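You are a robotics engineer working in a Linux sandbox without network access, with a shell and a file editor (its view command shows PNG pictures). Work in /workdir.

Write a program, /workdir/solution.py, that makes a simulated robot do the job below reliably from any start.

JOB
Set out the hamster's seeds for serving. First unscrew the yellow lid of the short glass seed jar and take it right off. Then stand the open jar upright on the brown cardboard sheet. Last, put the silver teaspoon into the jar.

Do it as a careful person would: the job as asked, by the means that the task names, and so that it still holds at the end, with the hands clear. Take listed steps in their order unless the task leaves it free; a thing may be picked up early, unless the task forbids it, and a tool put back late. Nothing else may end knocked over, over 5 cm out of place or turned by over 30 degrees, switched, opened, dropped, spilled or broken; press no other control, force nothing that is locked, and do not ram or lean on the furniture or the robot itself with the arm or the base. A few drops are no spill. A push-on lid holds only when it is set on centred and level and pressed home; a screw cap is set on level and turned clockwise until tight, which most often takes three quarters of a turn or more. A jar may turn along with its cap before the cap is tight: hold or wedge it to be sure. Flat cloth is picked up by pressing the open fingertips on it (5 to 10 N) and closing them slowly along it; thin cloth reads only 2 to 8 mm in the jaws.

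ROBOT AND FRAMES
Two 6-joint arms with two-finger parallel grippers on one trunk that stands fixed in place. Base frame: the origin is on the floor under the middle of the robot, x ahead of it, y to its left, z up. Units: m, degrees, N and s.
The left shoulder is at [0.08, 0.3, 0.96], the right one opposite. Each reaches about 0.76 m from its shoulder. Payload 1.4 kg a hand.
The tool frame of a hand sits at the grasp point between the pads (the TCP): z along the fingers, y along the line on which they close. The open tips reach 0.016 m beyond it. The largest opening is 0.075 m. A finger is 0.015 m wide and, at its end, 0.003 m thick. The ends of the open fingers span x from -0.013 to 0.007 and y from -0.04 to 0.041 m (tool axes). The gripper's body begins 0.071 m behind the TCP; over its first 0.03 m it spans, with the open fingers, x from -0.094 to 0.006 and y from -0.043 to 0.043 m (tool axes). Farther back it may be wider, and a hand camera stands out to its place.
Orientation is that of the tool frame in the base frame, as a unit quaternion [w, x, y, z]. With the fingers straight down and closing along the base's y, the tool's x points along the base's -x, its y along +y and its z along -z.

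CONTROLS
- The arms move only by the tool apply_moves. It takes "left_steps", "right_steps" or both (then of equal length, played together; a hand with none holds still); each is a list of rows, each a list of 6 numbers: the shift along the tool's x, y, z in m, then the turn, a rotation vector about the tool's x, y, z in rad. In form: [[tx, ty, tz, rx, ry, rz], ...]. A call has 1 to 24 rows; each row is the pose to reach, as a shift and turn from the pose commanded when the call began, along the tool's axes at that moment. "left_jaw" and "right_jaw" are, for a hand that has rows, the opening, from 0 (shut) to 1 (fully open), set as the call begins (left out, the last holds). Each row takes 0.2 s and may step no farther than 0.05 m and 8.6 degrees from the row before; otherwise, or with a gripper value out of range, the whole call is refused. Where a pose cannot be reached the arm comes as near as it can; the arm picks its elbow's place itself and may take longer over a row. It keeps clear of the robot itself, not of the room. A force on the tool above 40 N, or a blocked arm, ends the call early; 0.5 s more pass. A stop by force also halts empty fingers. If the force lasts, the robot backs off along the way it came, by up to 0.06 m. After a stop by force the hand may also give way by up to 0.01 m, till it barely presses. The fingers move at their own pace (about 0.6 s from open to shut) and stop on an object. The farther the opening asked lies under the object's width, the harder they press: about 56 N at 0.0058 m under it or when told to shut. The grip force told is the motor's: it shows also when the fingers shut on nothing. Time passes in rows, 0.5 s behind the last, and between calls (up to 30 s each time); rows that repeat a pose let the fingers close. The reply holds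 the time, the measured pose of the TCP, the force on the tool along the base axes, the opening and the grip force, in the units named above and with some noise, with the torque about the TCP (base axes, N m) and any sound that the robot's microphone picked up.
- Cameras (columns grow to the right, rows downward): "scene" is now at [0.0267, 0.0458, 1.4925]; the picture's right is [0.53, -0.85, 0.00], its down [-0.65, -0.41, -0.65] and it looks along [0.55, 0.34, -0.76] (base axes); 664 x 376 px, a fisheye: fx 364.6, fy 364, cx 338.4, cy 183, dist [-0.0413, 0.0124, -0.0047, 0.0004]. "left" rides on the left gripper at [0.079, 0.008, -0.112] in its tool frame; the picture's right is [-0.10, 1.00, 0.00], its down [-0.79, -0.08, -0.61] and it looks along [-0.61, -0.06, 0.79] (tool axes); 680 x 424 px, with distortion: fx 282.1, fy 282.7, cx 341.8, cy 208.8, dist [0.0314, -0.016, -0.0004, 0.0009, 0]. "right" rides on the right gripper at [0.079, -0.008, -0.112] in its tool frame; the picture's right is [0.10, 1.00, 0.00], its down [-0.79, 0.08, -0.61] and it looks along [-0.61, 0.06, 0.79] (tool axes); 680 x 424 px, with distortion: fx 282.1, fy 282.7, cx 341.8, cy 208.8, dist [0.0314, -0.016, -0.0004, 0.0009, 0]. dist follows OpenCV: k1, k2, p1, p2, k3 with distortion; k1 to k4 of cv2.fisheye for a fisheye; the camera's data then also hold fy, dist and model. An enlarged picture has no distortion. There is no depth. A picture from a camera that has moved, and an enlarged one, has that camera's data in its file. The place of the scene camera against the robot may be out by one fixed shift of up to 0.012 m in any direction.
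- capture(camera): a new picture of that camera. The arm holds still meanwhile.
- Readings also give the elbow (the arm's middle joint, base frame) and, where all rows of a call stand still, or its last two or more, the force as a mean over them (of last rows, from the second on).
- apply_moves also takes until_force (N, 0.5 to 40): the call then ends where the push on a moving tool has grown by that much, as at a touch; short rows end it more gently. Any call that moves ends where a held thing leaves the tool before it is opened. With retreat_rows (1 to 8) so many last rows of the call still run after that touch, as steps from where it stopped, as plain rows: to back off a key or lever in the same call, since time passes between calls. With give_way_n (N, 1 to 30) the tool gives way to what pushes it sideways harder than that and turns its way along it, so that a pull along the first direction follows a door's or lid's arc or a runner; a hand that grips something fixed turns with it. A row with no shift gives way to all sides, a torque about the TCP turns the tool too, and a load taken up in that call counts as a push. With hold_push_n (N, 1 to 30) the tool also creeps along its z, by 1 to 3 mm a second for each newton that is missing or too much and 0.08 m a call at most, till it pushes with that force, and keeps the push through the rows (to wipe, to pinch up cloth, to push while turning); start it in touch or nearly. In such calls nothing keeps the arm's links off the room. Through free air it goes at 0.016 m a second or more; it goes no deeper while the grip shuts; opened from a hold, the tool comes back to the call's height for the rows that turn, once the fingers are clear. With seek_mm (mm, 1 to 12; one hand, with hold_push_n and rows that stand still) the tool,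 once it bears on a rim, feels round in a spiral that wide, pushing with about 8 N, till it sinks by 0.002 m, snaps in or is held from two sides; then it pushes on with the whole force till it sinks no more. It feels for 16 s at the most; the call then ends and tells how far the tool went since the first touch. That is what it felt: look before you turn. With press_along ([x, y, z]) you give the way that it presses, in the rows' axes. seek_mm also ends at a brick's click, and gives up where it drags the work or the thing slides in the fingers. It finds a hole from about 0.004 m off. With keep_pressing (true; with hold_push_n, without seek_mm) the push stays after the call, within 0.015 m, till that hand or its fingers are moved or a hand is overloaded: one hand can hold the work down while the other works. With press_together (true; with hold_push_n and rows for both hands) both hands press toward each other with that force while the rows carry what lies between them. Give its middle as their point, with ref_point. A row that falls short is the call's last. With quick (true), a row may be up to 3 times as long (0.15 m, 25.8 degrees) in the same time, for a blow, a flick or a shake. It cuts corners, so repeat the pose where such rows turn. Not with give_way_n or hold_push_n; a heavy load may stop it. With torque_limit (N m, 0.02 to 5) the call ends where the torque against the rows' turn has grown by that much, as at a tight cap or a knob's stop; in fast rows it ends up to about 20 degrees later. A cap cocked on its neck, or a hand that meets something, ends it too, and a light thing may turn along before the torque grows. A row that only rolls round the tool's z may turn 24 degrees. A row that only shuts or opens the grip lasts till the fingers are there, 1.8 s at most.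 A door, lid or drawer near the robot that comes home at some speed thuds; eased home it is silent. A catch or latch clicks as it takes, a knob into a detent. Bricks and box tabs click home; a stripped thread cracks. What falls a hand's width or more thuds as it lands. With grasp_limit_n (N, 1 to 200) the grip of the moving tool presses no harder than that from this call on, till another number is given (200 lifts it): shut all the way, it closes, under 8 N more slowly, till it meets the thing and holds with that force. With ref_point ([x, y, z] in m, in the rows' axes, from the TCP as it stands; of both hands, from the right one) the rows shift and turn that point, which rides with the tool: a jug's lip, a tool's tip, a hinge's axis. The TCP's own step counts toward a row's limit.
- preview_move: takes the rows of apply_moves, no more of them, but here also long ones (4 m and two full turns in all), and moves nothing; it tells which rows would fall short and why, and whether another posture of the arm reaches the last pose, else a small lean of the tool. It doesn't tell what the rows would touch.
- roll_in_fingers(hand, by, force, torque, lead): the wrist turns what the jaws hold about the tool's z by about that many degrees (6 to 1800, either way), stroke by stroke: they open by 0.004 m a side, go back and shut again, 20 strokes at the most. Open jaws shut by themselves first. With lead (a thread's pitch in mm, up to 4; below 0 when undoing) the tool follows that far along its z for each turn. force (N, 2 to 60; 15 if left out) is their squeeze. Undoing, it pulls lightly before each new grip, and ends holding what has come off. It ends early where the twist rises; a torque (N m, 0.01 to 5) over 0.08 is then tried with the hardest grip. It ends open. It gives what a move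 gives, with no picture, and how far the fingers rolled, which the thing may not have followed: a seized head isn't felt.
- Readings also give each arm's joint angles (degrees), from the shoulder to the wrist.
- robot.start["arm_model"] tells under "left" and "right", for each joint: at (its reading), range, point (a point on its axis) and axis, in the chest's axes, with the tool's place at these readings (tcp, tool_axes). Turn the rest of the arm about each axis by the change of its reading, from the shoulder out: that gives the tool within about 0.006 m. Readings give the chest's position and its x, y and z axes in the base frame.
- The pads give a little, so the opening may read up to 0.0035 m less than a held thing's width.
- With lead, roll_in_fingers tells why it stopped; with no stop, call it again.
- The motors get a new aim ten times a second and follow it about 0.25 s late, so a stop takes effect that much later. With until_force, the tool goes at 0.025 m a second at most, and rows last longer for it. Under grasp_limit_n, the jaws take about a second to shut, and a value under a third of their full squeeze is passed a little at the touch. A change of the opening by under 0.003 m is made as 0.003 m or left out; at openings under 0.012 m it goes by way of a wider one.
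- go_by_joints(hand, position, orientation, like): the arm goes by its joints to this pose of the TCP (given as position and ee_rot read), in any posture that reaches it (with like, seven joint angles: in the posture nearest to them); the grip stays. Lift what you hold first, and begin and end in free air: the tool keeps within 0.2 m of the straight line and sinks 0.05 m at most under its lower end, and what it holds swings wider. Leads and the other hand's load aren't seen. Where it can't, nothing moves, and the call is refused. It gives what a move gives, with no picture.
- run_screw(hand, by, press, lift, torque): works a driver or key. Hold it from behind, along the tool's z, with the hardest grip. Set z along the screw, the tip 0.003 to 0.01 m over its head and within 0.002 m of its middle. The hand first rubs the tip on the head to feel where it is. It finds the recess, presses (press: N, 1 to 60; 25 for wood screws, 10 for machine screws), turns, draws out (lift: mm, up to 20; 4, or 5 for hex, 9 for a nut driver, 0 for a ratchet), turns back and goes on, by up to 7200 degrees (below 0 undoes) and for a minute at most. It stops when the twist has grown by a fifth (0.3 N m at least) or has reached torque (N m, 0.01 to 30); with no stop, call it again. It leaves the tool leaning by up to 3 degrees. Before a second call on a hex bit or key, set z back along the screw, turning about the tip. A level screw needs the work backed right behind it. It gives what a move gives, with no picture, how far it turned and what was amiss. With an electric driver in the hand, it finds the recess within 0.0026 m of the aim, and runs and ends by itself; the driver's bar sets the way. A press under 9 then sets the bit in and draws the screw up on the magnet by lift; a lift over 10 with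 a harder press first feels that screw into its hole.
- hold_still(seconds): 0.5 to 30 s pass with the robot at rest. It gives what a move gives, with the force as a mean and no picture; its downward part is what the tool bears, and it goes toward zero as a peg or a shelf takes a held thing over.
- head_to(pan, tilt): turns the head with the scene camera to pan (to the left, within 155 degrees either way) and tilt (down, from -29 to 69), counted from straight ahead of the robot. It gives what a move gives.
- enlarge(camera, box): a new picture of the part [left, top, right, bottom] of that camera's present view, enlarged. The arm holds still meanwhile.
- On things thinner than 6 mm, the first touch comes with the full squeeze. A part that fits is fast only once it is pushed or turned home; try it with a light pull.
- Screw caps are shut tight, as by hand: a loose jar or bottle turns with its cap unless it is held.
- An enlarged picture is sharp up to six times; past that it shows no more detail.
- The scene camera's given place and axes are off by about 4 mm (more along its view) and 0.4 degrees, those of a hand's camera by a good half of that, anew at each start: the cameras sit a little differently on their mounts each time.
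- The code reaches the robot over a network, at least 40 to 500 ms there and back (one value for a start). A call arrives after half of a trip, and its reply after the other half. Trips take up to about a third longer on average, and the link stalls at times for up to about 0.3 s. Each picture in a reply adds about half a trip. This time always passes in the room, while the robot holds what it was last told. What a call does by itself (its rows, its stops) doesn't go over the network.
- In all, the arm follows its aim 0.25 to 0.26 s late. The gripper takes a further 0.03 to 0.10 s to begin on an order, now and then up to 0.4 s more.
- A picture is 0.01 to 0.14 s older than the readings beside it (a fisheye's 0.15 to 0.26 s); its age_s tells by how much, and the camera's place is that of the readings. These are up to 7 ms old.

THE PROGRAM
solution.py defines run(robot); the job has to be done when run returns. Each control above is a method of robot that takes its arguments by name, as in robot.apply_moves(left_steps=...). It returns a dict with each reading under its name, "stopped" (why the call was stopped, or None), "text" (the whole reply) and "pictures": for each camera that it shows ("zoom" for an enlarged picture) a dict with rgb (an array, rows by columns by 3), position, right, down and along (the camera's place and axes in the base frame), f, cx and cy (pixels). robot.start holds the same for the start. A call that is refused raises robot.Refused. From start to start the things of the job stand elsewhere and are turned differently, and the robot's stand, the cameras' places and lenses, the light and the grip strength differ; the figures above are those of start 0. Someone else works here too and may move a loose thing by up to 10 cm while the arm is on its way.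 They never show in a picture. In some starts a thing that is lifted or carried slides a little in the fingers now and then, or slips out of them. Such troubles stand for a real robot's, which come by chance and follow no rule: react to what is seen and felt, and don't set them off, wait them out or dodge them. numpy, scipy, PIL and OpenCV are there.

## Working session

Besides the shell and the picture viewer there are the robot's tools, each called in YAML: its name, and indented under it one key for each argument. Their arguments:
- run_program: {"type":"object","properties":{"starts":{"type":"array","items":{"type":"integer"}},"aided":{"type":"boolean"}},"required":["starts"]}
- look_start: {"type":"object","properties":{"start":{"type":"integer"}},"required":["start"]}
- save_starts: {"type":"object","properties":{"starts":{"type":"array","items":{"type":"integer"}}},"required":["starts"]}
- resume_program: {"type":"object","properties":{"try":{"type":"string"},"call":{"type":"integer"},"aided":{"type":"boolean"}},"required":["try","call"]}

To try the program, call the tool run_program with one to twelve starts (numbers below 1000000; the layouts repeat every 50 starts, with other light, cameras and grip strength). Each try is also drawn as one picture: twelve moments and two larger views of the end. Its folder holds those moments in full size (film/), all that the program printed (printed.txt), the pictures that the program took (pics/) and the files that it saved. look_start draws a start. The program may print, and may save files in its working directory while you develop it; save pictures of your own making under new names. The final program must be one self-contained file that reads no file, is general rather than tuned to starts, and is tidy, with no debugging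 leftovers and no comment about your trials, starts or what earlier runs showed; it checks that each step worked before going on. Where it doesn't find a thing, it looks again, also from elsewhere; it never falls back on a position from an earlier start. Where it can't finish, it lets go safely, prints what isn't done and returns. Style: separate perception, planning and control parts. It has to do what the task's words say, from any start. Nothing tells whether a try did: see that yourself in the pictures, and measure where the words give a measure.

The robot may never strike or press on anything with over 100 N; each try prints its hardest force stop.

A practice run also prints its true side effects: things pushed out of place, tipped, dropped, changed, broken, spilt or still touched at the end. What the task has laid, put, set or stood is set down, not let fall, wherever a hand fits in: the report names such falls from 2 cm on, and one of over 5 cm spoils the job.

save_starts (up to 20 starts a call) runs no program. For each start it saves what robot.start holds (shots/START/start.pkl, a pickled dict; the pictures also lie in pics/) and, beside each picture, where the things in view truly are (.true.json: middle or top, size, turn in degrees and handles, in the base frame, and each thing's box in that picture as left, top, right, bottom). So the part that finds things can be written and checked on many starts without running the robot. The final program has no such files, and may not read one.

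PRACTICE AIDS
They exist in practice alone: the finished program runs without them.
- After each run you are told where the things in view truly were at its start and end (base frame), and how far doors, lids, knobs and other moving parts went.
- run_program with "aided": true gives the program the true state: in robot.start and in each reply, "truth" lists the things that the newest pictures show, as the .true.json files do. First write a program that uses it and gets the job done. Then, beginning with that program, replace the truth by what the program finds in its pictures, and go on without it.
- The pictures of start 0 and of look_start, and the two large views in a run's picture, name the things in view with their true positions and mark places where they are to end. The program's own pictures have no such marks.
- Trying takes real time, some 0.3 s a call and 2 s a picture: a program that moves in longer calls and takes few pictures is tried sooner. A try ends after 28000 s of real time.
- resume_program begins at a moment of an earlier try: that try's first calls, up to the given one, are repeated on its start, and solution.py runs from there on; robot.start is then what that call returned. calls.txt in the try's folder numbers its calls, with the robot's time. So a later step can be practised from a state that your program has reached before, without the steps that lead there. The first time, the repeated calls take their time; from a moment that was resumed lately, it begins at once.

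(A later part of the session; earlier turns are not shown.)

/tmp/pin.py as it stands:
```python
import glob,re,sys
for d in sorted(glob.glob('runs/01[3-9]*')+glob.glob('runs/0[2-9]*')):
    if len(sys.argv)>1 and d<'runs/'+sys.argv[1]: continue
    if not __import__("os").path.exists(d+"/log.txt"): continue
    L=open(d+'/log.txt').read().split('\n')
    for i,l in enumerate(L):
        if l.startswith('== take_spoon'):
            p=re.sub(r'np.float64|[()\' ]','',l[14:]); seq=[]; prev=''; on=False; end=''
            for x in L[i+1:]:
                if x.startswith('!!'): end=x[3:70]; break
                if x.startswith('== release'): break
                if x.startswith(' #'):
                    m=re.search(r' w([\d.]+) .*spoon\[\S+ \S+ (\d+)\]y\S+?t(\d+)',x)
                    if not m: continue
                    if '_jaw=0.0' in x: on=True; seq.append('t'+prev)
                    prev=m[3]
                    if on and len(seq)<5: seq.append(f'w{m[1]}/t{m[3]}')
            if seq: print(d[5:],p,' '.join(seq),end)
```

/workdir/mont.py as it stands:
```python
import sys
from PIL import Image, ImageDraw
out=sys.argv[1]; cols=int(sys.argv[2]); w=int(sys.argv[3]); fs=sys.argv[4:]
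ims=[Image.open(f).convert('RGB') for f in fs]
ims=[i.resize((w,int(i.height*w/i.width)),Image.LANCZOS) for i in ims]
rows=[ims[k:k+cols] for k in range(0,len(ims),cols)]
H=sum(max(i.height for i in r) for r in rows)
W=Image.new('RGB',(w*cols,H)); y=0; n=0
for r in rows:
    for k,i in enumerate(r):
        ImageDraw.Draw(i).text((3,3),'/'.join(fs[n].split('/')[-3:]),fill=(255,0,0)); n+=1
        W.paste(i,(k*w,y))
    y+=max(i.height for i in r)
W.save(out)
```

run_program:
  starts: [151,152,153,155,156,157,158,159,160,161,162,163]
  aided: true

```text
start 151: the program ran to its end; ended at 564 s after 335 calls; force stops 0; side effects: none; picture: runs/032_start151/film.png
truly, at the start (base frame, m): seed jar middle [0.437, -0.096, 0.799], turned 16.0 degrees; cardboard offcut middle [0.481, 0.274, 0.752], turned -9.0 degrees; teaspoon middle [0.538, -0.015, 0.757], turned -172.0 degrees; seed jar lid middle [0.437, -0.096, 0.844], turned 16.0 degrees; lantern switch middle [0.712, 0.27, 0.798], turned to -11.0 degrees (shut -11.0, open 11.0); speed dial middle [0.712, 0.363, 0.802], turned to 0.0 degrees (shut -120.0, open 120.0); water dish middle [0.7, 0.18, 0.765], turned -90.0 degrees; lap reset button middle [0.764, 0.284, 0.814], slid to -0.0 (shut 0.0, open 0.002); sponge middle [0.7, 0.07, 0.766]
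truly, at the end (base frame, m): seed jar middle [0.482, 0.282, 0.803], turned 76.0 degrees; cardboard offcut middle [0.482, 0.274, 0.752], turned -9.0 degrees; teaspoon middle [0.485, 0.295, 0.828], turned -81.0 degrees
truly, parts that move: lantern switch turns from -11 (shut) to 11 (open) degrees: -11 at the start, -11 to -11 on the way, -11 at the end; speed dial turns from -120 (shut) to 120 (open) degrees: 0 at the start, 0 to 0 on the way, 0 at the end; lap reset button slides from 0 (shut) to 2 (open) mm: -0 at the start, -0 to -0 on the way, -0 at the end; direction lever turns from -24 (shut) to 24 (open) degrees: -24 at the start, -24 to -24 on the way, -24 at the end; belt switch turns from -11 (shut) to 11 (open) degrees: -11 at the start, -11 to -11 on the way, -11 at the end
Starting over, as the jar has slid in the fingers.
Starting over, as the spoon slipped out of the left hand.
Starting over, as the spoon slipped out of the left hand.
Starting over, as the spoon slipped out of the right hand.
Starting over, as the spoon slipped out of the left hand.
Done: the open jar stands on the cardboard sheet with the teaspoon in it.

start 152: the program ran to its end; ended at 386 s after 249 calls; force stops 0; side effects: none; picture: runs/032_start152/film.png
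truly, at the start (base frame, m): seed jar middle [0.618, -0.142, 0.799], turned -81.0 degrees; cardboard offcut middle [0.566, 0.234, 0.752], turned -45.0 degrees; teaspoon middle [0.478, -0.008, 0.757], turned 113.0 degrees; seed jar lid middle [0.618, -0.142, 0.844], turned -81.0 degrees; direction lever middle [0.754, 0.261, 0.814], turned to -24.0 degrees (shut -24.0, open 24.0); speed dial middle [0.762, 0.313, 0.802], turned to 0.0 degrees (shut -120.0, open 120.0); belt switch middle [0.762, 0.368, 0.798], turned to -11.0 degrees (shut -11.0, open 11.0); lantern switch middle [0.762, 0.22, 0.798], turned to -11.0 degrees (shut -11.0, open 11.0); water dish middle [0.75, 0.13, 0.765], turned -90.0 degrees; lap reset button middle [0.814, 0.234, 0.814], slid to -0.0 (shut 0.0, open 0.002)
truly, at the end (base frame, m): seed jar middle [0.575, 0.233, 0.803], turned -53.0 degrees; cardboard offcut middle [0.566, 0.234, 0.752], turned -45.0 degrees; teaspoon middle [0.583, 0.242, 0.83], turned -138.0 degrees
truly, parts that move: direction lever turns from -24 (shut) to 24 (open) degrees: -24 at the start, -24 to -24 on the way, -24 at the end; speed dial turns from -120 (shut) to 120 (open) degrees: 0 at the start, 0 to 0 on the way, 0 at the end; belt switch turns from -11 (shut) to 11 (open) degrees: -11 at the start, -11 to -11 on the way, -11 at the end; lantern switch turns from -11 (shut) to 11 (open) degrees: -11 at the start, -11 to -11 on the way, -11 at the end; lap reset button slides from 0 (shut) to 2 (open) mm: -0 at the start, -0 to -0 on the way, -0 at the end; spray bottle trigger turns from 0 (shut) to 20 (open) degrees: -0 at the start, -0 to -0 on the way, -0 at the end
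Starting over, as the jar has slid in the fingers.
Starting over, as the spoon is not where it was.
Done: the open jar stands on the cardboard sheet with the teaspoon in it.

start 153: the program ran to its end; ended at 381 s after 206 calls; force stops 0; side effects: none; picture: runs/032_start153/film.png
truly, at the start (base frame, m): seed jar middle [0.588, -0.108, 0.799], turned 161.0 degrees; cardboard offcut middle [0.487, 0.227, 0.752], turned 118.0 degrees; teaspoon middle [0.475, 0.063, 0.757], turned -135.0 degrees; seed jar lid middle [0.588, -0.108, 0.844], turned 161.0 degrees; direction lever middle [0.704, 0.261, 0.814], turned to -24.0 degrees (shut -24.0, open 24.0); speed dial middle [0.712, 0.313, 0.802], turned to 0.0 degrees (shut -120.0, open 120.0); lantern switch middle [0.712, 0.22, 0.798], turned to -11.0 degrees (shut -11.0, open 11.0); water dish middle [0.7, 0.13, 0.765], turned -90.0 degrees; lap reset button middle [0.764, 0.234, 0.814], slid to -0.0 (shut 0.0, open 0.002); sponge middle [0.7, 0.02, 0.766]
truly, at the end (base frame, m): seed jar middle [0.489, 0.236, 0.803], turned -150.0 degrees; cardboard offcut middle [0.488, 0.227, 0.752], turned 118.0 degrees; teaspoon middle [0.492, 0.225, 0.832], turned 144.0 degrees; seed jar lid middle [0.543, -0.113, 0.757], turned 111.0 degrees
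truly, parts that move: direction lever turns from -24 (shut) to 24 (open) degrees: -24 at the start, -24 to -24 on the way, -24 at the end; speed dial turns from -120 (shut) to 120 (open) degrees: 0 at the start, 0 to 0 on the way, 0 at the end; lantern switch turns from -11 (shut) to 11 (open) degrees: -11 at the start, -11 to -11 on the way, -11 at the end; lap reset button slides from 0 (shut) to 2 (open) mm: -0 at the start, -0 to -0 on the way, -0 at the end; spray bottle trigger turns from 0 (shut) to 20 (open) degrees: -0 at the start, -0 to -0 on the way, -0 at the end; belt switch turns from -11 (shut) to 11 (open) degrees: -11 at the start, -11 to -11 on the way, -11 at the end
Done: the open jar stands on the cardboard sheet with the teaspoon in it.

start 155: the program ran to its end; ended at 272 s after 160 calls; force stops 0; side effects: none; picture: runs/032_start155/film.png
truly, at the start (base frame, m): seed jar middle [0.473, -0.101, 0.799], turned -133.0 degrees; cardboard offcut middle [0.536, 0.173, 0.752], turned 19.0 degrees; teaspoon middle [0.542, 0.026, 0.757], turned 8.0 degrees; seed jar lid middle [0.473, -0.101, 0.844], turned -133.0 degrees; lantern switch middle [0.712, 0.27, 0.798], turned to -11.0 degrees (shut -11.0, open 11.0); speed dial middle [0.712, 0.363, 0.802], turned to 0.0 degrees (shut -120.0, open 120.0); belt switch middle [0.712, 0.418, 0.798], turned to -11.0 degrees (shut -11.0, open 11.0); water dish middle [0.7, 0.18, 0.765], turned -90.0 degrees; lap reset button middle [0.764, 0.284, 0.814], slid to -0.0 (shut 0.0, open 0.002); sponge middle [0.7, 0.07, 0.766]
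truly, at the end (base frame, m): seed jar middle [0.537, 0.172, 0.803], turned -104.0 degrees; cardboard offcut middle [0.536, 0.173, 0.752], turned 19.0 degrees; teaspoon middle [0.539, 0.161, 0.829], turned 111.0 degrees
truly, parts that move: lantern switch turns from -11 (shut) to 11 (open) degrees: -11 at the start, -11 to -11 on the way, -11 at the end; speed dial turns from -120 (shut) to 120 (open) degrees: 0 at the start, 0 to 0 on the way, 0 at the end; belt switch turns from -11 (shut) to 11 (open) degrees: -11 at the start, -11 to -11 on the way, -11 at the end; lap reset button slides from 0 (shut) to 2 (open) mm: -0 at the start, -0 to -0 on the way, -0 at the end; direction lever turns from -24 (shut) to 24 (open) degrees: -24 at the start, -24 to -24 on the way, -24 at the end; spray bottle trigger turns from 0 (shut) to 20 (open) degrees: -0 at the start, -0 to -0 on the way, -0 at the end
Done: the open jar stands on the cardboard sheet with the teaspoon in it.

start 156: the program ran to its end; ended at 435 s after 278 calls; force stops 0; side effects: none; picture: runs/032_start156/film.png
truly, at the start (base frame, m): seed jar middle [0.62, -0.109, 0.799], turned 13.0 degrees; cardboard offcut middle [0.508, 0.114, 0.752], turned 104.0 degrees; teaspoon middle [0.5, -0.054, 0.757], turned -59.0 degrees; seed jar lid middle [0.62, -0.109, 0.844], turned 13.0 degrees; direction lever middle [0.754, 0.261, 0.814], turned to -24.0 degrees (shut -24.0, open 24.0); speed dial middle [0.762, 0.313, 0.802], turned to 0.0 degrees (shut -120.0, open 120.0); belt switch middle [0.762, 0.368, 0.798], turned to -11.0 degrees (shut -11.0, open 11.0); lantern switch middle [0.762, 0.22, 0.798], turned to -11.0 degrees (shut -11.0, open 11.0); water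 dish middle [0.75, 0.13, 0.765], turned -90.0 degrees; lap reset button middle [0.814, 0.234, 0.814], slid to -0.0 (shut 0.0, open 0.002)
truly, at the end (base frame, m): seed jar middle [0.51, 0.115, 0.803], turned 31.0 degrees; cardboard offcut middle [0.508, 0.114, 0.752], turned 104.0 degrees; teaspoon middle [0.515, 0.107, 0.829], turned 71.0 degrees
truly, parts that move: direction lever turns from -24 (shut) to 24 (open) degrees: -24 at the start, -24 to -24 on the way, -24 at the end; speed dial turns from -120 (shut) to 120 (open) degrees: 0 at the start, 0 to 0 on the way, 0 at the end; belt switch turns from -11 (shut) to 11 (open) degrees: -11 at the start, -11 to -11 on the way, -11 at the end; lantern switch turns from -11 (shut) to 11 (open) degrees: -11 at the start, -11 to -11 on the way, -11 at the end; lap reset button slides from 0 (shut) to 2 (open) mm: -0 at the start, -0 to -0 on the way, -0 at the end; spray bottle trigger turns from 0 (shut) to 20 (open) degrees: -0 at the start, -0 to -0 on the way, -0 at the end
Starting over, as the right arm was stopped: stopped in row 7 (right hand): the held thing left the tool; the commanded pose is now the measured one.
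Starting over, as the spoon slipped out of the left hand.
Done: the open jar stands on the cardboard sheet with the teaspoon in it.

start 157: the program crashed; ended at 12 s after 10 calls; force stops 0; side effects: none; picture: runs/032_start157/film.png
truly, at the start (base frame, m): seed jar middle [0.398, -0.063, 0.799], turned 118.0 degrees; cardboard offcut middle [0.497, 0.162, 0.752], turned 16.0 degrees; teaspoon middle [0.485, -0.071, 0.757], turned -102.0 degrees; seed jar lid middle [0.398, -0.063, 0.844], turned 118.0 degrees; direction lever middle [0.654, 0.261, 0.814], turned to -24.0 degrees (shut -24.0, open 24.0); speed dial middle [0.662, 0.313, 0.802], turned to 0.0 degrees (shut -120.0, open 120.0); belt switch middle [0.662, 0.368, 0.798], turned to -11.0 degrees (shut -11.0, open 11.0); lantern switch middle [0.662, 0.22, 0.798], turned to -11.0 degrees (shut -11.0, open 11.0); water dish middle [0.65, 0.13, 0.765], turned -90.0 degrees; lap reset button middle [0.714, 0.234, 0.814], slid to -0.0 (shut 0.0, open 0.002); sponge middle [0.65, 0.02, 0.766]; dusting brush middle [0.83, 0.302, 0.831], turned -91.0 degrees; brush pot middle [0.83, 0.32, 0.793], turned -90.0 degrees; red mini plate middle [0.747, 0.571, 0.808], turned -82.0 degrees
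truly, at the end (base frame, m): seed jar middle [0.398, -0.063, 0.799], turned 118.0 degrees; cardboard offcut middle [0.497, 0.162, 0.752], turned 16.0 degrees; teaspoon middle [0.485, -0.071, 0.757], turned -102.0 degrees; seed jar lid middle [0.398, -0.063, 0.844], turned 118.0 degrees; direction lever middle [0.654, 0.261, 0.814], turned to -24.0 degrees (shut -24.0, open 24.0); lantern switch middle [0.662, 0.22, 0.798], turned to -11.0 degrees (shut -11.0, open 11.0); water dish middle [0.65, 0.13, 0.765], turned -90.0 degrees; sponge middle [0.65, 0.02, 0.766]; speed dial middle [0.662, 0.313, 0.802], turned to 0.0 degrees (shut -120.0, open 120.0); lap reset button middle [0.714, 0.234, 0.814], slid to -0.0 (shut 0.0, open 0.002); belt switch middle [0.662, 0.368, 0.798], turned to -11.0 degrees (shut -11.0, open 11.0); lid middle [0.78, -0.01, 0.96], turned -90.0 degrees; water bottle middle [0.78, -0.01, 0.856], turned -90.0 degrees
truly, parts that move: direction lever turns from -24 (shut) to 24 (open) degrees: -24 at the start, -24 to -24 on the way, -24 at the end; speed dial turns from -120 (shut) to 120 (open) degrees: 0 at the start, 0 to 0 on the way, 0 at the end; belt switch turns from -11 (shut) to 11 (open) degrees: -11 at the start, -11 to -11 on the way, -11 at the end; lantern switch turns from -11 (shut) to 11 (open) degrees: -11 at the start, -11 to -11 on the way, -11 at the end; lap reset button slides from 0 (shut) to 2 (open) mm: -0 at the start, -0 to -0 on the way, -0 at the end
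Traceback (most recent call last):
  File "solution.py", line 2074, in run
    try: _run(robot)
         ~~~~^^^^^^^
  File "solution.py", line 1971, in run
    Job(robot).run()
    ~~~~~~~~~~~~~~^^
  File "solution.py", line 1640, in run
    step = self.next_step(self.watch.survey())
                          ~~~~~~~~~~~~~~~~~^^
  File "solution.py", line 2037, in g
    try: r=f(*a,**k)
           ~^^^^^^^^
  File "solution.py", line 1593, in survey
    if not any(map(find, self.views(main))):
           ~~~^^^^^^^^^^^^^^^^^^^^^^^^^^^^^
  File "solution.py", line 1484, in views
    self.look(view)
    ~~~~~~~~~^^^^^^
  File "solution.py", line 2009, in _look2
    g,s,sh=fit_outlines(self.belief,view,outs)
           ~~~~~~~~~~~~^^^^^^^^^^^^^^^^^^^^^^^
  File "solution.py", line 819, in fit_outlines
    slopes = guess.slopes(outward, [*view.names, "table", "lean", *(o.name for o in outlines)])[1]
             ~~~~~~~~~~~~^^^^^^^^^^^^^^^^^^^^^^^^^^^^^^^^^^^^^^^^^^^^^^^^^^^^^^^^^^^^^^^^^^^^^^
  File "solution.py", line 317, in slopes
    for i in np.concatenate([self.index[name] for name in set(names)]):
                             ~~~~~~~~~~^^^^^^
KeyError: 'lean'

start 158: the program ran to its end; ended at 390 s after 227 calls; force stops 0; side effects: none; picture: runs/032_start158/film.png
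truly, at the start (base frame, m): seed jar middle [0.655, -0.148, 0.799], turned -116.0 degrees; cardboard offcut middle [0.56, 0.091, 0.752], turned -141.0 degrees; teaspoon middle [0.519, -0.08, 0.757], turned -45.0 degrees; seed jar lid middle [0.655, -0.148, 0.844], turned -116.0 degrees; direction lever middle [0.754, 0.261, 0.814], turned to -24.0 degrees (shut -24.0, open 24.0); speed dial middle [0.762, 0.313, 0.802], turned to 0.0 degrees (shut -120.0, open 120.0); belt switch middle [0.762, 0.368, 0.798], turned to -11.0 degrees (shut -11.0, open 11.0); lantern switch middle [0.762, 0.22, 0.798], turned to -11.0 degrees (shut -11.0, open 11.0); water dish middle [0.75, 0.13, 0.765], turned -90.0 degrees; lap reset button middle [0.814, 0.234, 0.814], slid to -0.0 (shut 0.0, open 0.002)
truly, at the end (base frame, m): seed jar middle [0.564, 0.094, 0.803], turned -95.0 degrees; cardboard offcut middle [0.56, 0.091, 0.752], turned -141.0 degrees; teaspoon middle [0.569, 0.107, 0.833], turned -131.0 degrees
truly, parts that move: direction lever turns from -24 (shut) to 24 (open) degrees: -24 at the start, -24 to -24 on the way, -24 at the end; speed dial turns from -120 (shut) to 120 (open) degrees: 0 at the start, 0 to 0 on the way, 0 at the end; belt switch turns from -11 (shut) to 11 (open) degrees: -11 at the start, -11 to -11 on the way, -11 at the end; lantern switch turns from -11 (shut) to 11 (open) degrees: -11 at the start, -11 to -11 on the way, -11 at the end; lap reset button slides from 0 (shut) to 2 (open) mm: -0 at the start, -0 to -0 on the way, -0 at the end; spray bottle trigger turns from 0 (shut) to 20 (open) degrees: -0 at the start, -0 to -0 on the way, -0 at the end
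Starting over, as the spoon slipped out of the left hand.
Done: the open jar stands on the cardboard sheet with the teaspoon in it.

start 159: the program ran to its end; ended at 383 s after 193 calls; force stops 0; side effects: none; picture: runs/032_start159/film.png
truly, at the start (base frame, m): seed jar middle [0.524, -0.132, 0.799], turned 173.0 degrees; cardboard offcut middle [0.467, 0.171, 0.752], turned 64.0 degrees; teaspoon middle [0.483, 0.02, 0.757], turned -137.0 degrees; seed jar lid middle [0.524, -0.132, 0.844], turned 173.0 degrees; direction lever middle [0.704, 0.261, 0.814], turned to -24.0 degrees (shut -24.0, open 24.0); speed dial middle [0.712, 0.313, 0.802], turned to 0.0 degrees (shut -120.0, open 120.0); belt switch middle [0.712, 0.368, 0.798], turned to -11.0 degrees (shut -11.0, open 11.0); lantern switch middle [0.712, 0.22, 0.798], turned to -11.0 degrees (shut -11.0, open 11.0); water dish middle [0.7, 0.13, 0.765], turned -90.0 degrees; lap reset button middle [0.764, 0.234, 0.814], slid to -0.0 (shut 0.0, open 0.002); sponge middle [0.7, 0.02, 0.766]
truly, at the end (base frame, m): seed jar middle [0.467, 0.172, 0.803], turned -156.0 degrees; cardboard offcut middle [0.467, 0.171, 0.752], turned 64.0 degrees; teaspoon middle [0.46, 0.184, 0.833], turned -79.0 degrees
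truly, parts that move: direction lever turns from -24 (shut) to 24 (open) degrees: -24 at the start, -24 to -24 on the way, -24 at the end; speed dial turns from -120 (shut) to 120 (open) degrees: 0 at the start, 0 to 0 on the way, 0 at the end; belt switch turns from -11 (shut) to 11 (open) degrees: -11 at the start, -11 to -11 on the way, -11 at the end; lantern switch turns from -11 (shut) to 11 (open) degrees: -11 at the start, -11 to -11 on the way, -11 at the end; lap reset button slides from 0 (shut) to 2 (open) mm: -0 at the start, -0 to -0 on the way, -0 at the end; spray bottle trigger turns from 0 (shut) to 20 (open) degrees: -0 at the start, -0 to -0 on the way, -0 at the end
Done: the open jar stands on the cardboard sheet with the teaspoon in it.

start 160: the program ran to its end; ended at 340 s after 214 calls; force stops 0; side effects: none; picture: runs/032_start160/film.png
truly, at the start (base frame, m): seed jar middle [0.617, -0.085, 0.799], turned -78.0 degrees; cardboard offcut middle [0.455, 0.163, 0.752], turned 20.0 degrees; teaspoon middle [0.408, -0.047, 0.757], turned -99.0 degrees; seed jar lid middle [0.617, -0.085, 0.844], turned -78.0 degrees; speed dial middle [0.712, 0.313, 0.802], turned to 0.0 degrees (shut -120.0, open 120.0); belt switch middle [0.712, 0.368, 0.798], turned to -11.0 degrees (shut -11.0, open 11.0); lantern switch middle [0.712, 0.22, 0.798], turned to -11.0 degrees (shut -11.0, open 11.0); water dish middle [0.7, 0.13, 0.765], turned -90.0 degrees; lap reset button middle [0.764, 0.234, 0.814], slid to -0.0 (shut 0.0, open 0.002); sponge middle [0.7, 0.02, 0.766]
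truly, at the end (base frame, m): seed jar middle [0.459, 0.163, 0.803], turned -50.0 degrees; cardboard offcut middle [0.456, 0.163, 0.752], turned 20.0 degrees; teaspoon middle [0.458, 0.151, 0.831], turned 80.0 degrees
truly, parts that move: speed dial turns from -120 (shut) to 120 (open) degrees: 0 at the start, 0 to 0 on the way, 0 at the end; belt switch turns from -11 (shut) to 11 (open) degrees: -11 at the start, -11 to -11 on the way, -11 at the end; lantern switch turns from -11 (shut) to 11 (open) degrees: -11 at the start, -11 to -11 on the way, -11 at the end; lap reset button slides from 0 (shut) to 2 (open) mm: -0 at the start, -0 to -0 on the way, -0 at the end; spray bottle trigger turns from 0 (shut) to 20 (open) degrees: -0 at the start, -0 to -0 on the way, -0 at the end; direction lever turns from -24 (shut) to 24 (open) degrees: -24 at the start, -24 to -24 on the way, -24 at the end
Starting over, as the spoon is not where it was.
Done: the open jar stands on the cardboard sheet with the teaspoon in it.

start 161: the program ran to its end; ended at 316 s after 183 calls; force stops 0; side effects: none; picture: runs/032_start161/film.png
truly, at the start (base frame, m): seed jar middle [0.487, -0.029, 0.799], turned -83.0 degrees; cardboard offcut middle [0.432, 0.252, 0.752], turned -5.0 degrees; teaspoon middle [0.476, 0.056, 0.757], turned 16.0 degrees; seed jar lid middle [0.487, -0.029, 0.844], turned -83.0 degrees; direction lever middle [0.704, 0.311, 0.814], turned to -24.0 degrees (shut -24.0, open 24.0); lantern switch middle [0.712, 0.27, 0.798], turned to -11.0 degrees (shut -11.0, open 11.0); speed dial middle [0.712, 0.363, 0.802], turned to 0.0 degrees (shut -120.0, open 120.0); water dish middle [0.7, 0.18, 0.765], turned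 -90.0 degrees; lap reset button middle [0.764, 0.284, 0.814], slid to -0.0 (shut 0.0, open 0.002); sponge middle [0.7, 0.07, 0.766]
truly, at the end (base frame, m): seed jar middle [0.433, 0.254, 0.803], turned -53.0 degrees; cardboard offcut middle [0.432, 0.252, 0.752], turned -5.0 degrees; teaspoon middle [0.432, 0.247, 0.829], turned 100.0 degrees
truly, parts that move: direction lever turns from -24 (shut) to 24 (open) degrees: -24 at the start, -24 to -24 on the way, -24 at the end; lantern switch turns from -11 (shut) to 11 (open) degrees: -11 at the start, -11 to -11 on the way, -11 at the end; speed dial turns from -120 (shut) to 120 (open) degrees: 0 at the start, 0 to 0 on the way, 0 at the end; lap reset button slides from 0 (shut) to 2 (open) mm: -0 at the start, -0 to -0 on the way, -0 at the end; belt switch turns from -11 (shut) to 11 (open) degrees: -11 at the start, -11 to -11 on the way, -11 at the end
Done: the open jar stands on the cardboard sheet with the teaspoon in it.

start 162: the program ran to its end; ended at 347 s after 212 calls; force stops 0; side effects: none; picture: runs/032_start162/film.png
truly, at the start (base frame, m): seed jar middle [0.574, -0.046, 0.799], turned -92.0 degrees; cardboard offcut middle [0.482, 0.267, 0.752], turned 82.0 degrees; teaspoon middle [0.495, 0.092, 0.757], turned -169.0 degrees; seed jar lid middle [0.574, -0.046, 0.844], turned -92.0 degrees; lantern switch middle [0.712, 0.27, 0.798], turned to -11.0 degrees (shut -11.0, open 11.0); speed dial middle [0.712, 0.363, 0.802], turned to 0.0 degrees (shut -120.0, open 120.0); water dish middle [0.7, 0.18, 0.765], turned -90.0 degrees; sponge middle [0.7, 0.07, 0.766]
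truly, at the end (base frame, m): seed jar middle [0.488, 0.267, 0.803], turned -49.0 degrees; cardboard offcut middle [0.482, 0.267, 0.752], turned 82.0 degrees; teaspoon middle [0.492, 0.276, 0.833], turned -103.0 degrees
truly, parts that move: lantern switch turns from -11 (shut) to 11 (open) degrees: -11 at the start, -11 to -11 on the way, -11 at the end; speed dial turns from -120 (shut) to 120 (open) degrees: 0 at the start, 0 to 0 on the way, 0 at the end; direction lever turns from -24 (shut) to 24 (open) degrees: -24 at the start, -24 to -24 on the way, -24 at the end; lap reset button slides from 0 (shut) to 2 (open) mm: -0 at the start, -0 to -0 on the way, -0 at the end; belt switch turns from -11 (shut) to 11 (open) degrees: -11 at the start, -11 to -11 on the way, -11 at the end
Done: the open jar stands on the cardboard sheet with the teaspoon in it.

start 163: the program ran to its end; ended at 284 s after 173 calls; force stops 0; side effects: none; picture: runs/032_start163/film.png
truly, at the start (base frame, m): seed jar middle [0.493, -0.2, 0.799], turned 130.0 degrees; cardboard offcut middle [0.54, 0.168, 0.752], turned -160.0 degrees; teaspoon middle [0.406, 0.018, 0.757], turned -113.0 degrees; seed jar lid middle [0.493, -0.2, 0.844], turned 130.0 degrees; belt switch middle [0.712, 0.318, 0.798], turned to -11.0 degrees (shut -11.0, open 11.0); speed dial middle [0.712, 0.263, 0.802], turned to 0.0 degrees (shut -120.0, open 120.0); direction lever middle [0.704, 0.211, 0.814], turned to -24.0 degrees (shut -24.0, open 24.0); lantern switch middle [0.712, 0.17, 0.798], turned to -11.0 degrees (shut -11.0, open 11.0); lap reset button middle [0.764, 0.184, 0.814], slid to -0.0 (shut 0.0, open 0.002); water dish middle [0.7, 0.08, 0.765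], turned -90.0 degrees; sponge middle [0.7, -0.03, 0.766]
truly, at the end (base frame, m): seed jar middle [0.544, 0.169, 0.803], turned 167.0 degrees; cardboard offcut middle [0.54, 0.168, 0.752], turned -160.0 degrees; teaspoon middle [0.535, 0.16, 0.831], turned 57.0 degrees; seed jar lid middle [0.453, 0.269, 0.757], turned 134.0 degrees
truly, parts that move: belt switch turns from -11 (shut) to 11 (open) degrees: -11 at the start, -11 to -11 on the way, -11 at the end; speed dial turns from -120 (shut) to 120 (open) degrees: 0 at the start, 0 to 0 on the way, 0 at the end; direction lever turns from -24 (shut) to 24 (open) degrees: -24 at the start, -24 to -24 on the way, -24 at the end; lantern switch turns from -11 (shut) to 11 (open) degrees: -11 at the start, -11 to -11 on the way, -11 at the end; lap reset button slides from 0 (shut) to 2 (open) mm: -0 at the start, -0 to -0 on the way, -0 at the end; spray bottle trigger turns from 0 (shut) to 20 (open) degrees: -0 at the start, -0 to -0 on the way, -0 at the end
Done: the open jar stands on the cardboard sheet with the teaspoon in it.
```

```bash
cd /workdir && head -14 runs/032_start157/log.txt | cut -c1-160; ls runs/032_start157/pics/*.png | xargs -n1 basename | tr '\n' ' '; python3 mont.py /tmp/m.png 2 640 $(ls runs/032_start157/pics/*zoom*.png | head -3) $(ls runs/032_start157/pics/*scene*.png | tail -1); for s in 151 156 158; do python3 /tmp/pin.py 032_start$s | cut -c1-200; done
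```

```text
== withdraw
 #1 2s L=9 p[270 421 949] d[-2 -1 -3] h0 F[4 1 2] T0.03 w75.0 jar[398 -63 799]y118t0 lid[398 -63 844]y118t0  
 #2 5s R=8 p[269 -398 950] d[-2 1 -3] h0 F[3 0 1] T-0.06 w75.0 jar[398 -63 799]y118t0 lid[398 -63 844]y118t0  
== survey
 #3 6shead_to pan=5 tilt=57 p[267 -397 951] d[-2 1 -3] h-0 F[3 0 1] T-0.02 w75.0 jar[398 -63 799]y118t0 lid[398 -63 844]y118t0  
note jar [402 -70] y0 score 0.51 err[4 -7] y118
note jar [404 -70] y0 score 0.55 err[6 -7] y118
note jar [350 476] y0 score 0.20 err[-48 539] y118
 #9 12s L=14 p[395 138 983] d[-2 1 -6] h-0 F[-4 1 -2] T-0.05 w75.0 jar[398 -63 799]y118t0 lid[398 -63 844]y118t0  
Traceback (most recent call last):
  File "solution.py", line 2074, in run
    try: _run(robot)
         ~~~~^^^^^^^
  File "solution.py", line 1971, in run
000_left.png 000_right.png 000_scene.png 005_scene.png 006_scene.png 007_zoom.png 008_zoom.png 009_zoom.png 012_left.png 032_start151 right,0.005,0,70,True t0 w5.0/t1 w5.0/t2 w5.0/t3 w5.0/t4 
032_start151 left,-0.033,0,90,True t0 w7.0/t3 w7.0/t3 w0.0/t0 aim_spoon the spoon slipped out of the left hand
032_start151 left,-0.02,0,70,True t0 w6.2/t19 w6.2/t18 w0.0/t5 lay_down the spoon slipped out of the left hand
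032_start151 left,-0.02,0,70,True t5 w6.1/t7 w6.0/t6 w6.0/t7 w6.0/t7 
032_start151 right,-0.033,0,90,True t5 w7.0/t8 w0.0/t0 take_spoon the spoon slipped out of the right hand
032_start151 left,-0.02,0,70,True t0 w6.4/t1 w6.4/t2 w0.0/t5 lay_down the spoon slipped out of the left hand
032_start151 right,-0.033,0,90,True t5 w7.1/t6 w7.0/t5 w7.0/t70 w7.0/t99 
032_start152 right,-0.033,0,90,True t13 w6.8/t12 w6.8/t12 w6.8/t74 w6.6/t91 
032_start153 left,-0.033,0,90,True t0 w6.7/t21 w6.7/t22 w6.7/t82 w6.7/t84 
032_start155 left,-0.033,0,50,False t0 w7.0/t0 w7.0/t1 w7.0/t93 w7.0/t93 
032_start156 left,-0.02,0,70,False t0 w6.8/t0 w6.8/t1 w6.8/t2 w6.8/t2 
032_start156 left,-0.033,0,50,False t0 w6.8/t13 w0.0/t13 take_spoon the spoon slipped out of the left hand
032_start156 left,-0.033,0,50,False t13 w6.8/t12 w6.8/t13 w6.8/t68 w6.8/t92 
032_start158 left,-0.033,0,50,False t0 w7.5/t1 w7.5/t2 w0.0/t18 aim_spoon the spoon slipped out of the left hand
032_start158 left,-0.033,0,50,False t18 w7.4/t17 w6.9/t18 w6.9/t76 w6.9/t94 
032_start159 left,-0.02,0,70,True t0 w6.0/t8 w6.0/t9 w6.0/t9 w6.0/t9 
032_start159 right,-0.033,0,90,True t13 w6.9/t14 w6.9/t13 w6.9/t77 w6.9/t91 
032_start160 left,-0.033,0,50,False t13 w7.0/t11 w7.0/t13 w7.0/t67 w7.0/t91 
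032_start161 left,-0.033,0,50,False t0 w7.0/t1 w7.0/t1 w7.0/t86 w7.0/t93 
032_start162 left,-0.02,0,70,True t0 w6.0/t17 w6.0/t17 w6.0/t16 w6.0/t16 
032_start162 right,-0.033,0,90,True t18 w6.9/t19 w6.9/t20 w6.8/t56 w6.8/t92 
032_start163 left,-0.033,0,50,False t0 w7.1/t0 w7.1/t1 w7.1/t65 w7.1/t92 
032_start156 left,-0.02,0,70,False t0 w6.8/t0 w6.8/t1 w6.8/t2 w6.8/t2 
032_start156 left,-0.033,0,50,False t0 w6.8/t13 w0.0/t13 take_spoon the spoon slipped out of the left hand
032_start156 left,-0.033,0,50,False t13 w6.8/t12 w6.8/t13 w6.8/t68 w6.8/t92 
032_start158 left,-0.033,0,50,False t0 w7.5/t1 w7.5/t2 w0.0/t18 aim_spoon the spoon slipped out of the left hand
032_start158 left,-0.033,0,50,False t18 w7.4/t17 w6.9/t18 w6.9/t76 w6.9/t94 
032_start159 left,-0.02,0,70,True t0 w6.0/t8 w6.0/t9 w6.0/t9 w6.0/t9 
032_start159 right,-0.033,0,90,True t13 w6.9/t14 w6.9/t13 w6.9/t77 w6.9/t91 
032_start160 left,-0.033,0,50,False t13 w7.0/t11 w7.0/t13 w7.0/t67 w7.0/t91 
032_start161 left,-0.033,0,50,False t0 w7.0/t1 w7.0/t1 w7.0/t86 w7.0/t93 
032_start162 left,-0.02,0,70,True t0 w6.0/t17 w6.0/t17 w6.0/t16 w6.0/t16 
032_start162 right,-0.033,0,90,True t18 w6.9/t19 w6.9/t20 w6.8/t56 w6.8/t92 
032_start163 left,-0.033,0,50,False t0 w7.1/t0 w7.1/t1 w7.1/t65 w7.1/t92 
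032_start158 left,-0.033,0,50,False t0 w7.5/t1 w7.5/t2 w0.0/t18 aim_spoon the spoon slipped out of the left hand
032_start158 left,-0.033,0,50,False t18 w7.4/t17 w6.9/t18 w6.9/t76 w6.9/t94 
032_start159 left,-0.02,0,70,True t0 w6.0/t8 w6.0/t9 w6.0/t9 w6.0/t9 
032_start159 right,-0.033,0,90,True t13 w6.9/t14 w6.9/t13 w6.9/t77 w6.9/t91 
032_start160 left,-0.033,0,50,False t13 w7.0/t11 w7.0/t13 w7.0/t67 w7.0/t91 
032_start161 left,-0.033,0,50,False t0 w7.0/t1 w7.0/t1 w7.0/t86 w7.0/t93 
032_start162 left,-0.02,0,70,True t0 w6.0/t17 w6.0/t17 w6.0/t16 w6.0/t16 
032_start162 right,-0.033,0,90,True t18 w6.9/t19 w6.9/t20 w6.8/t56 w6.8/t92 
032_start163 left,-0.033,0,50,False t0 w7.1/t0 w7.1/t1 w7.1/t65 w7.1/t92 
```

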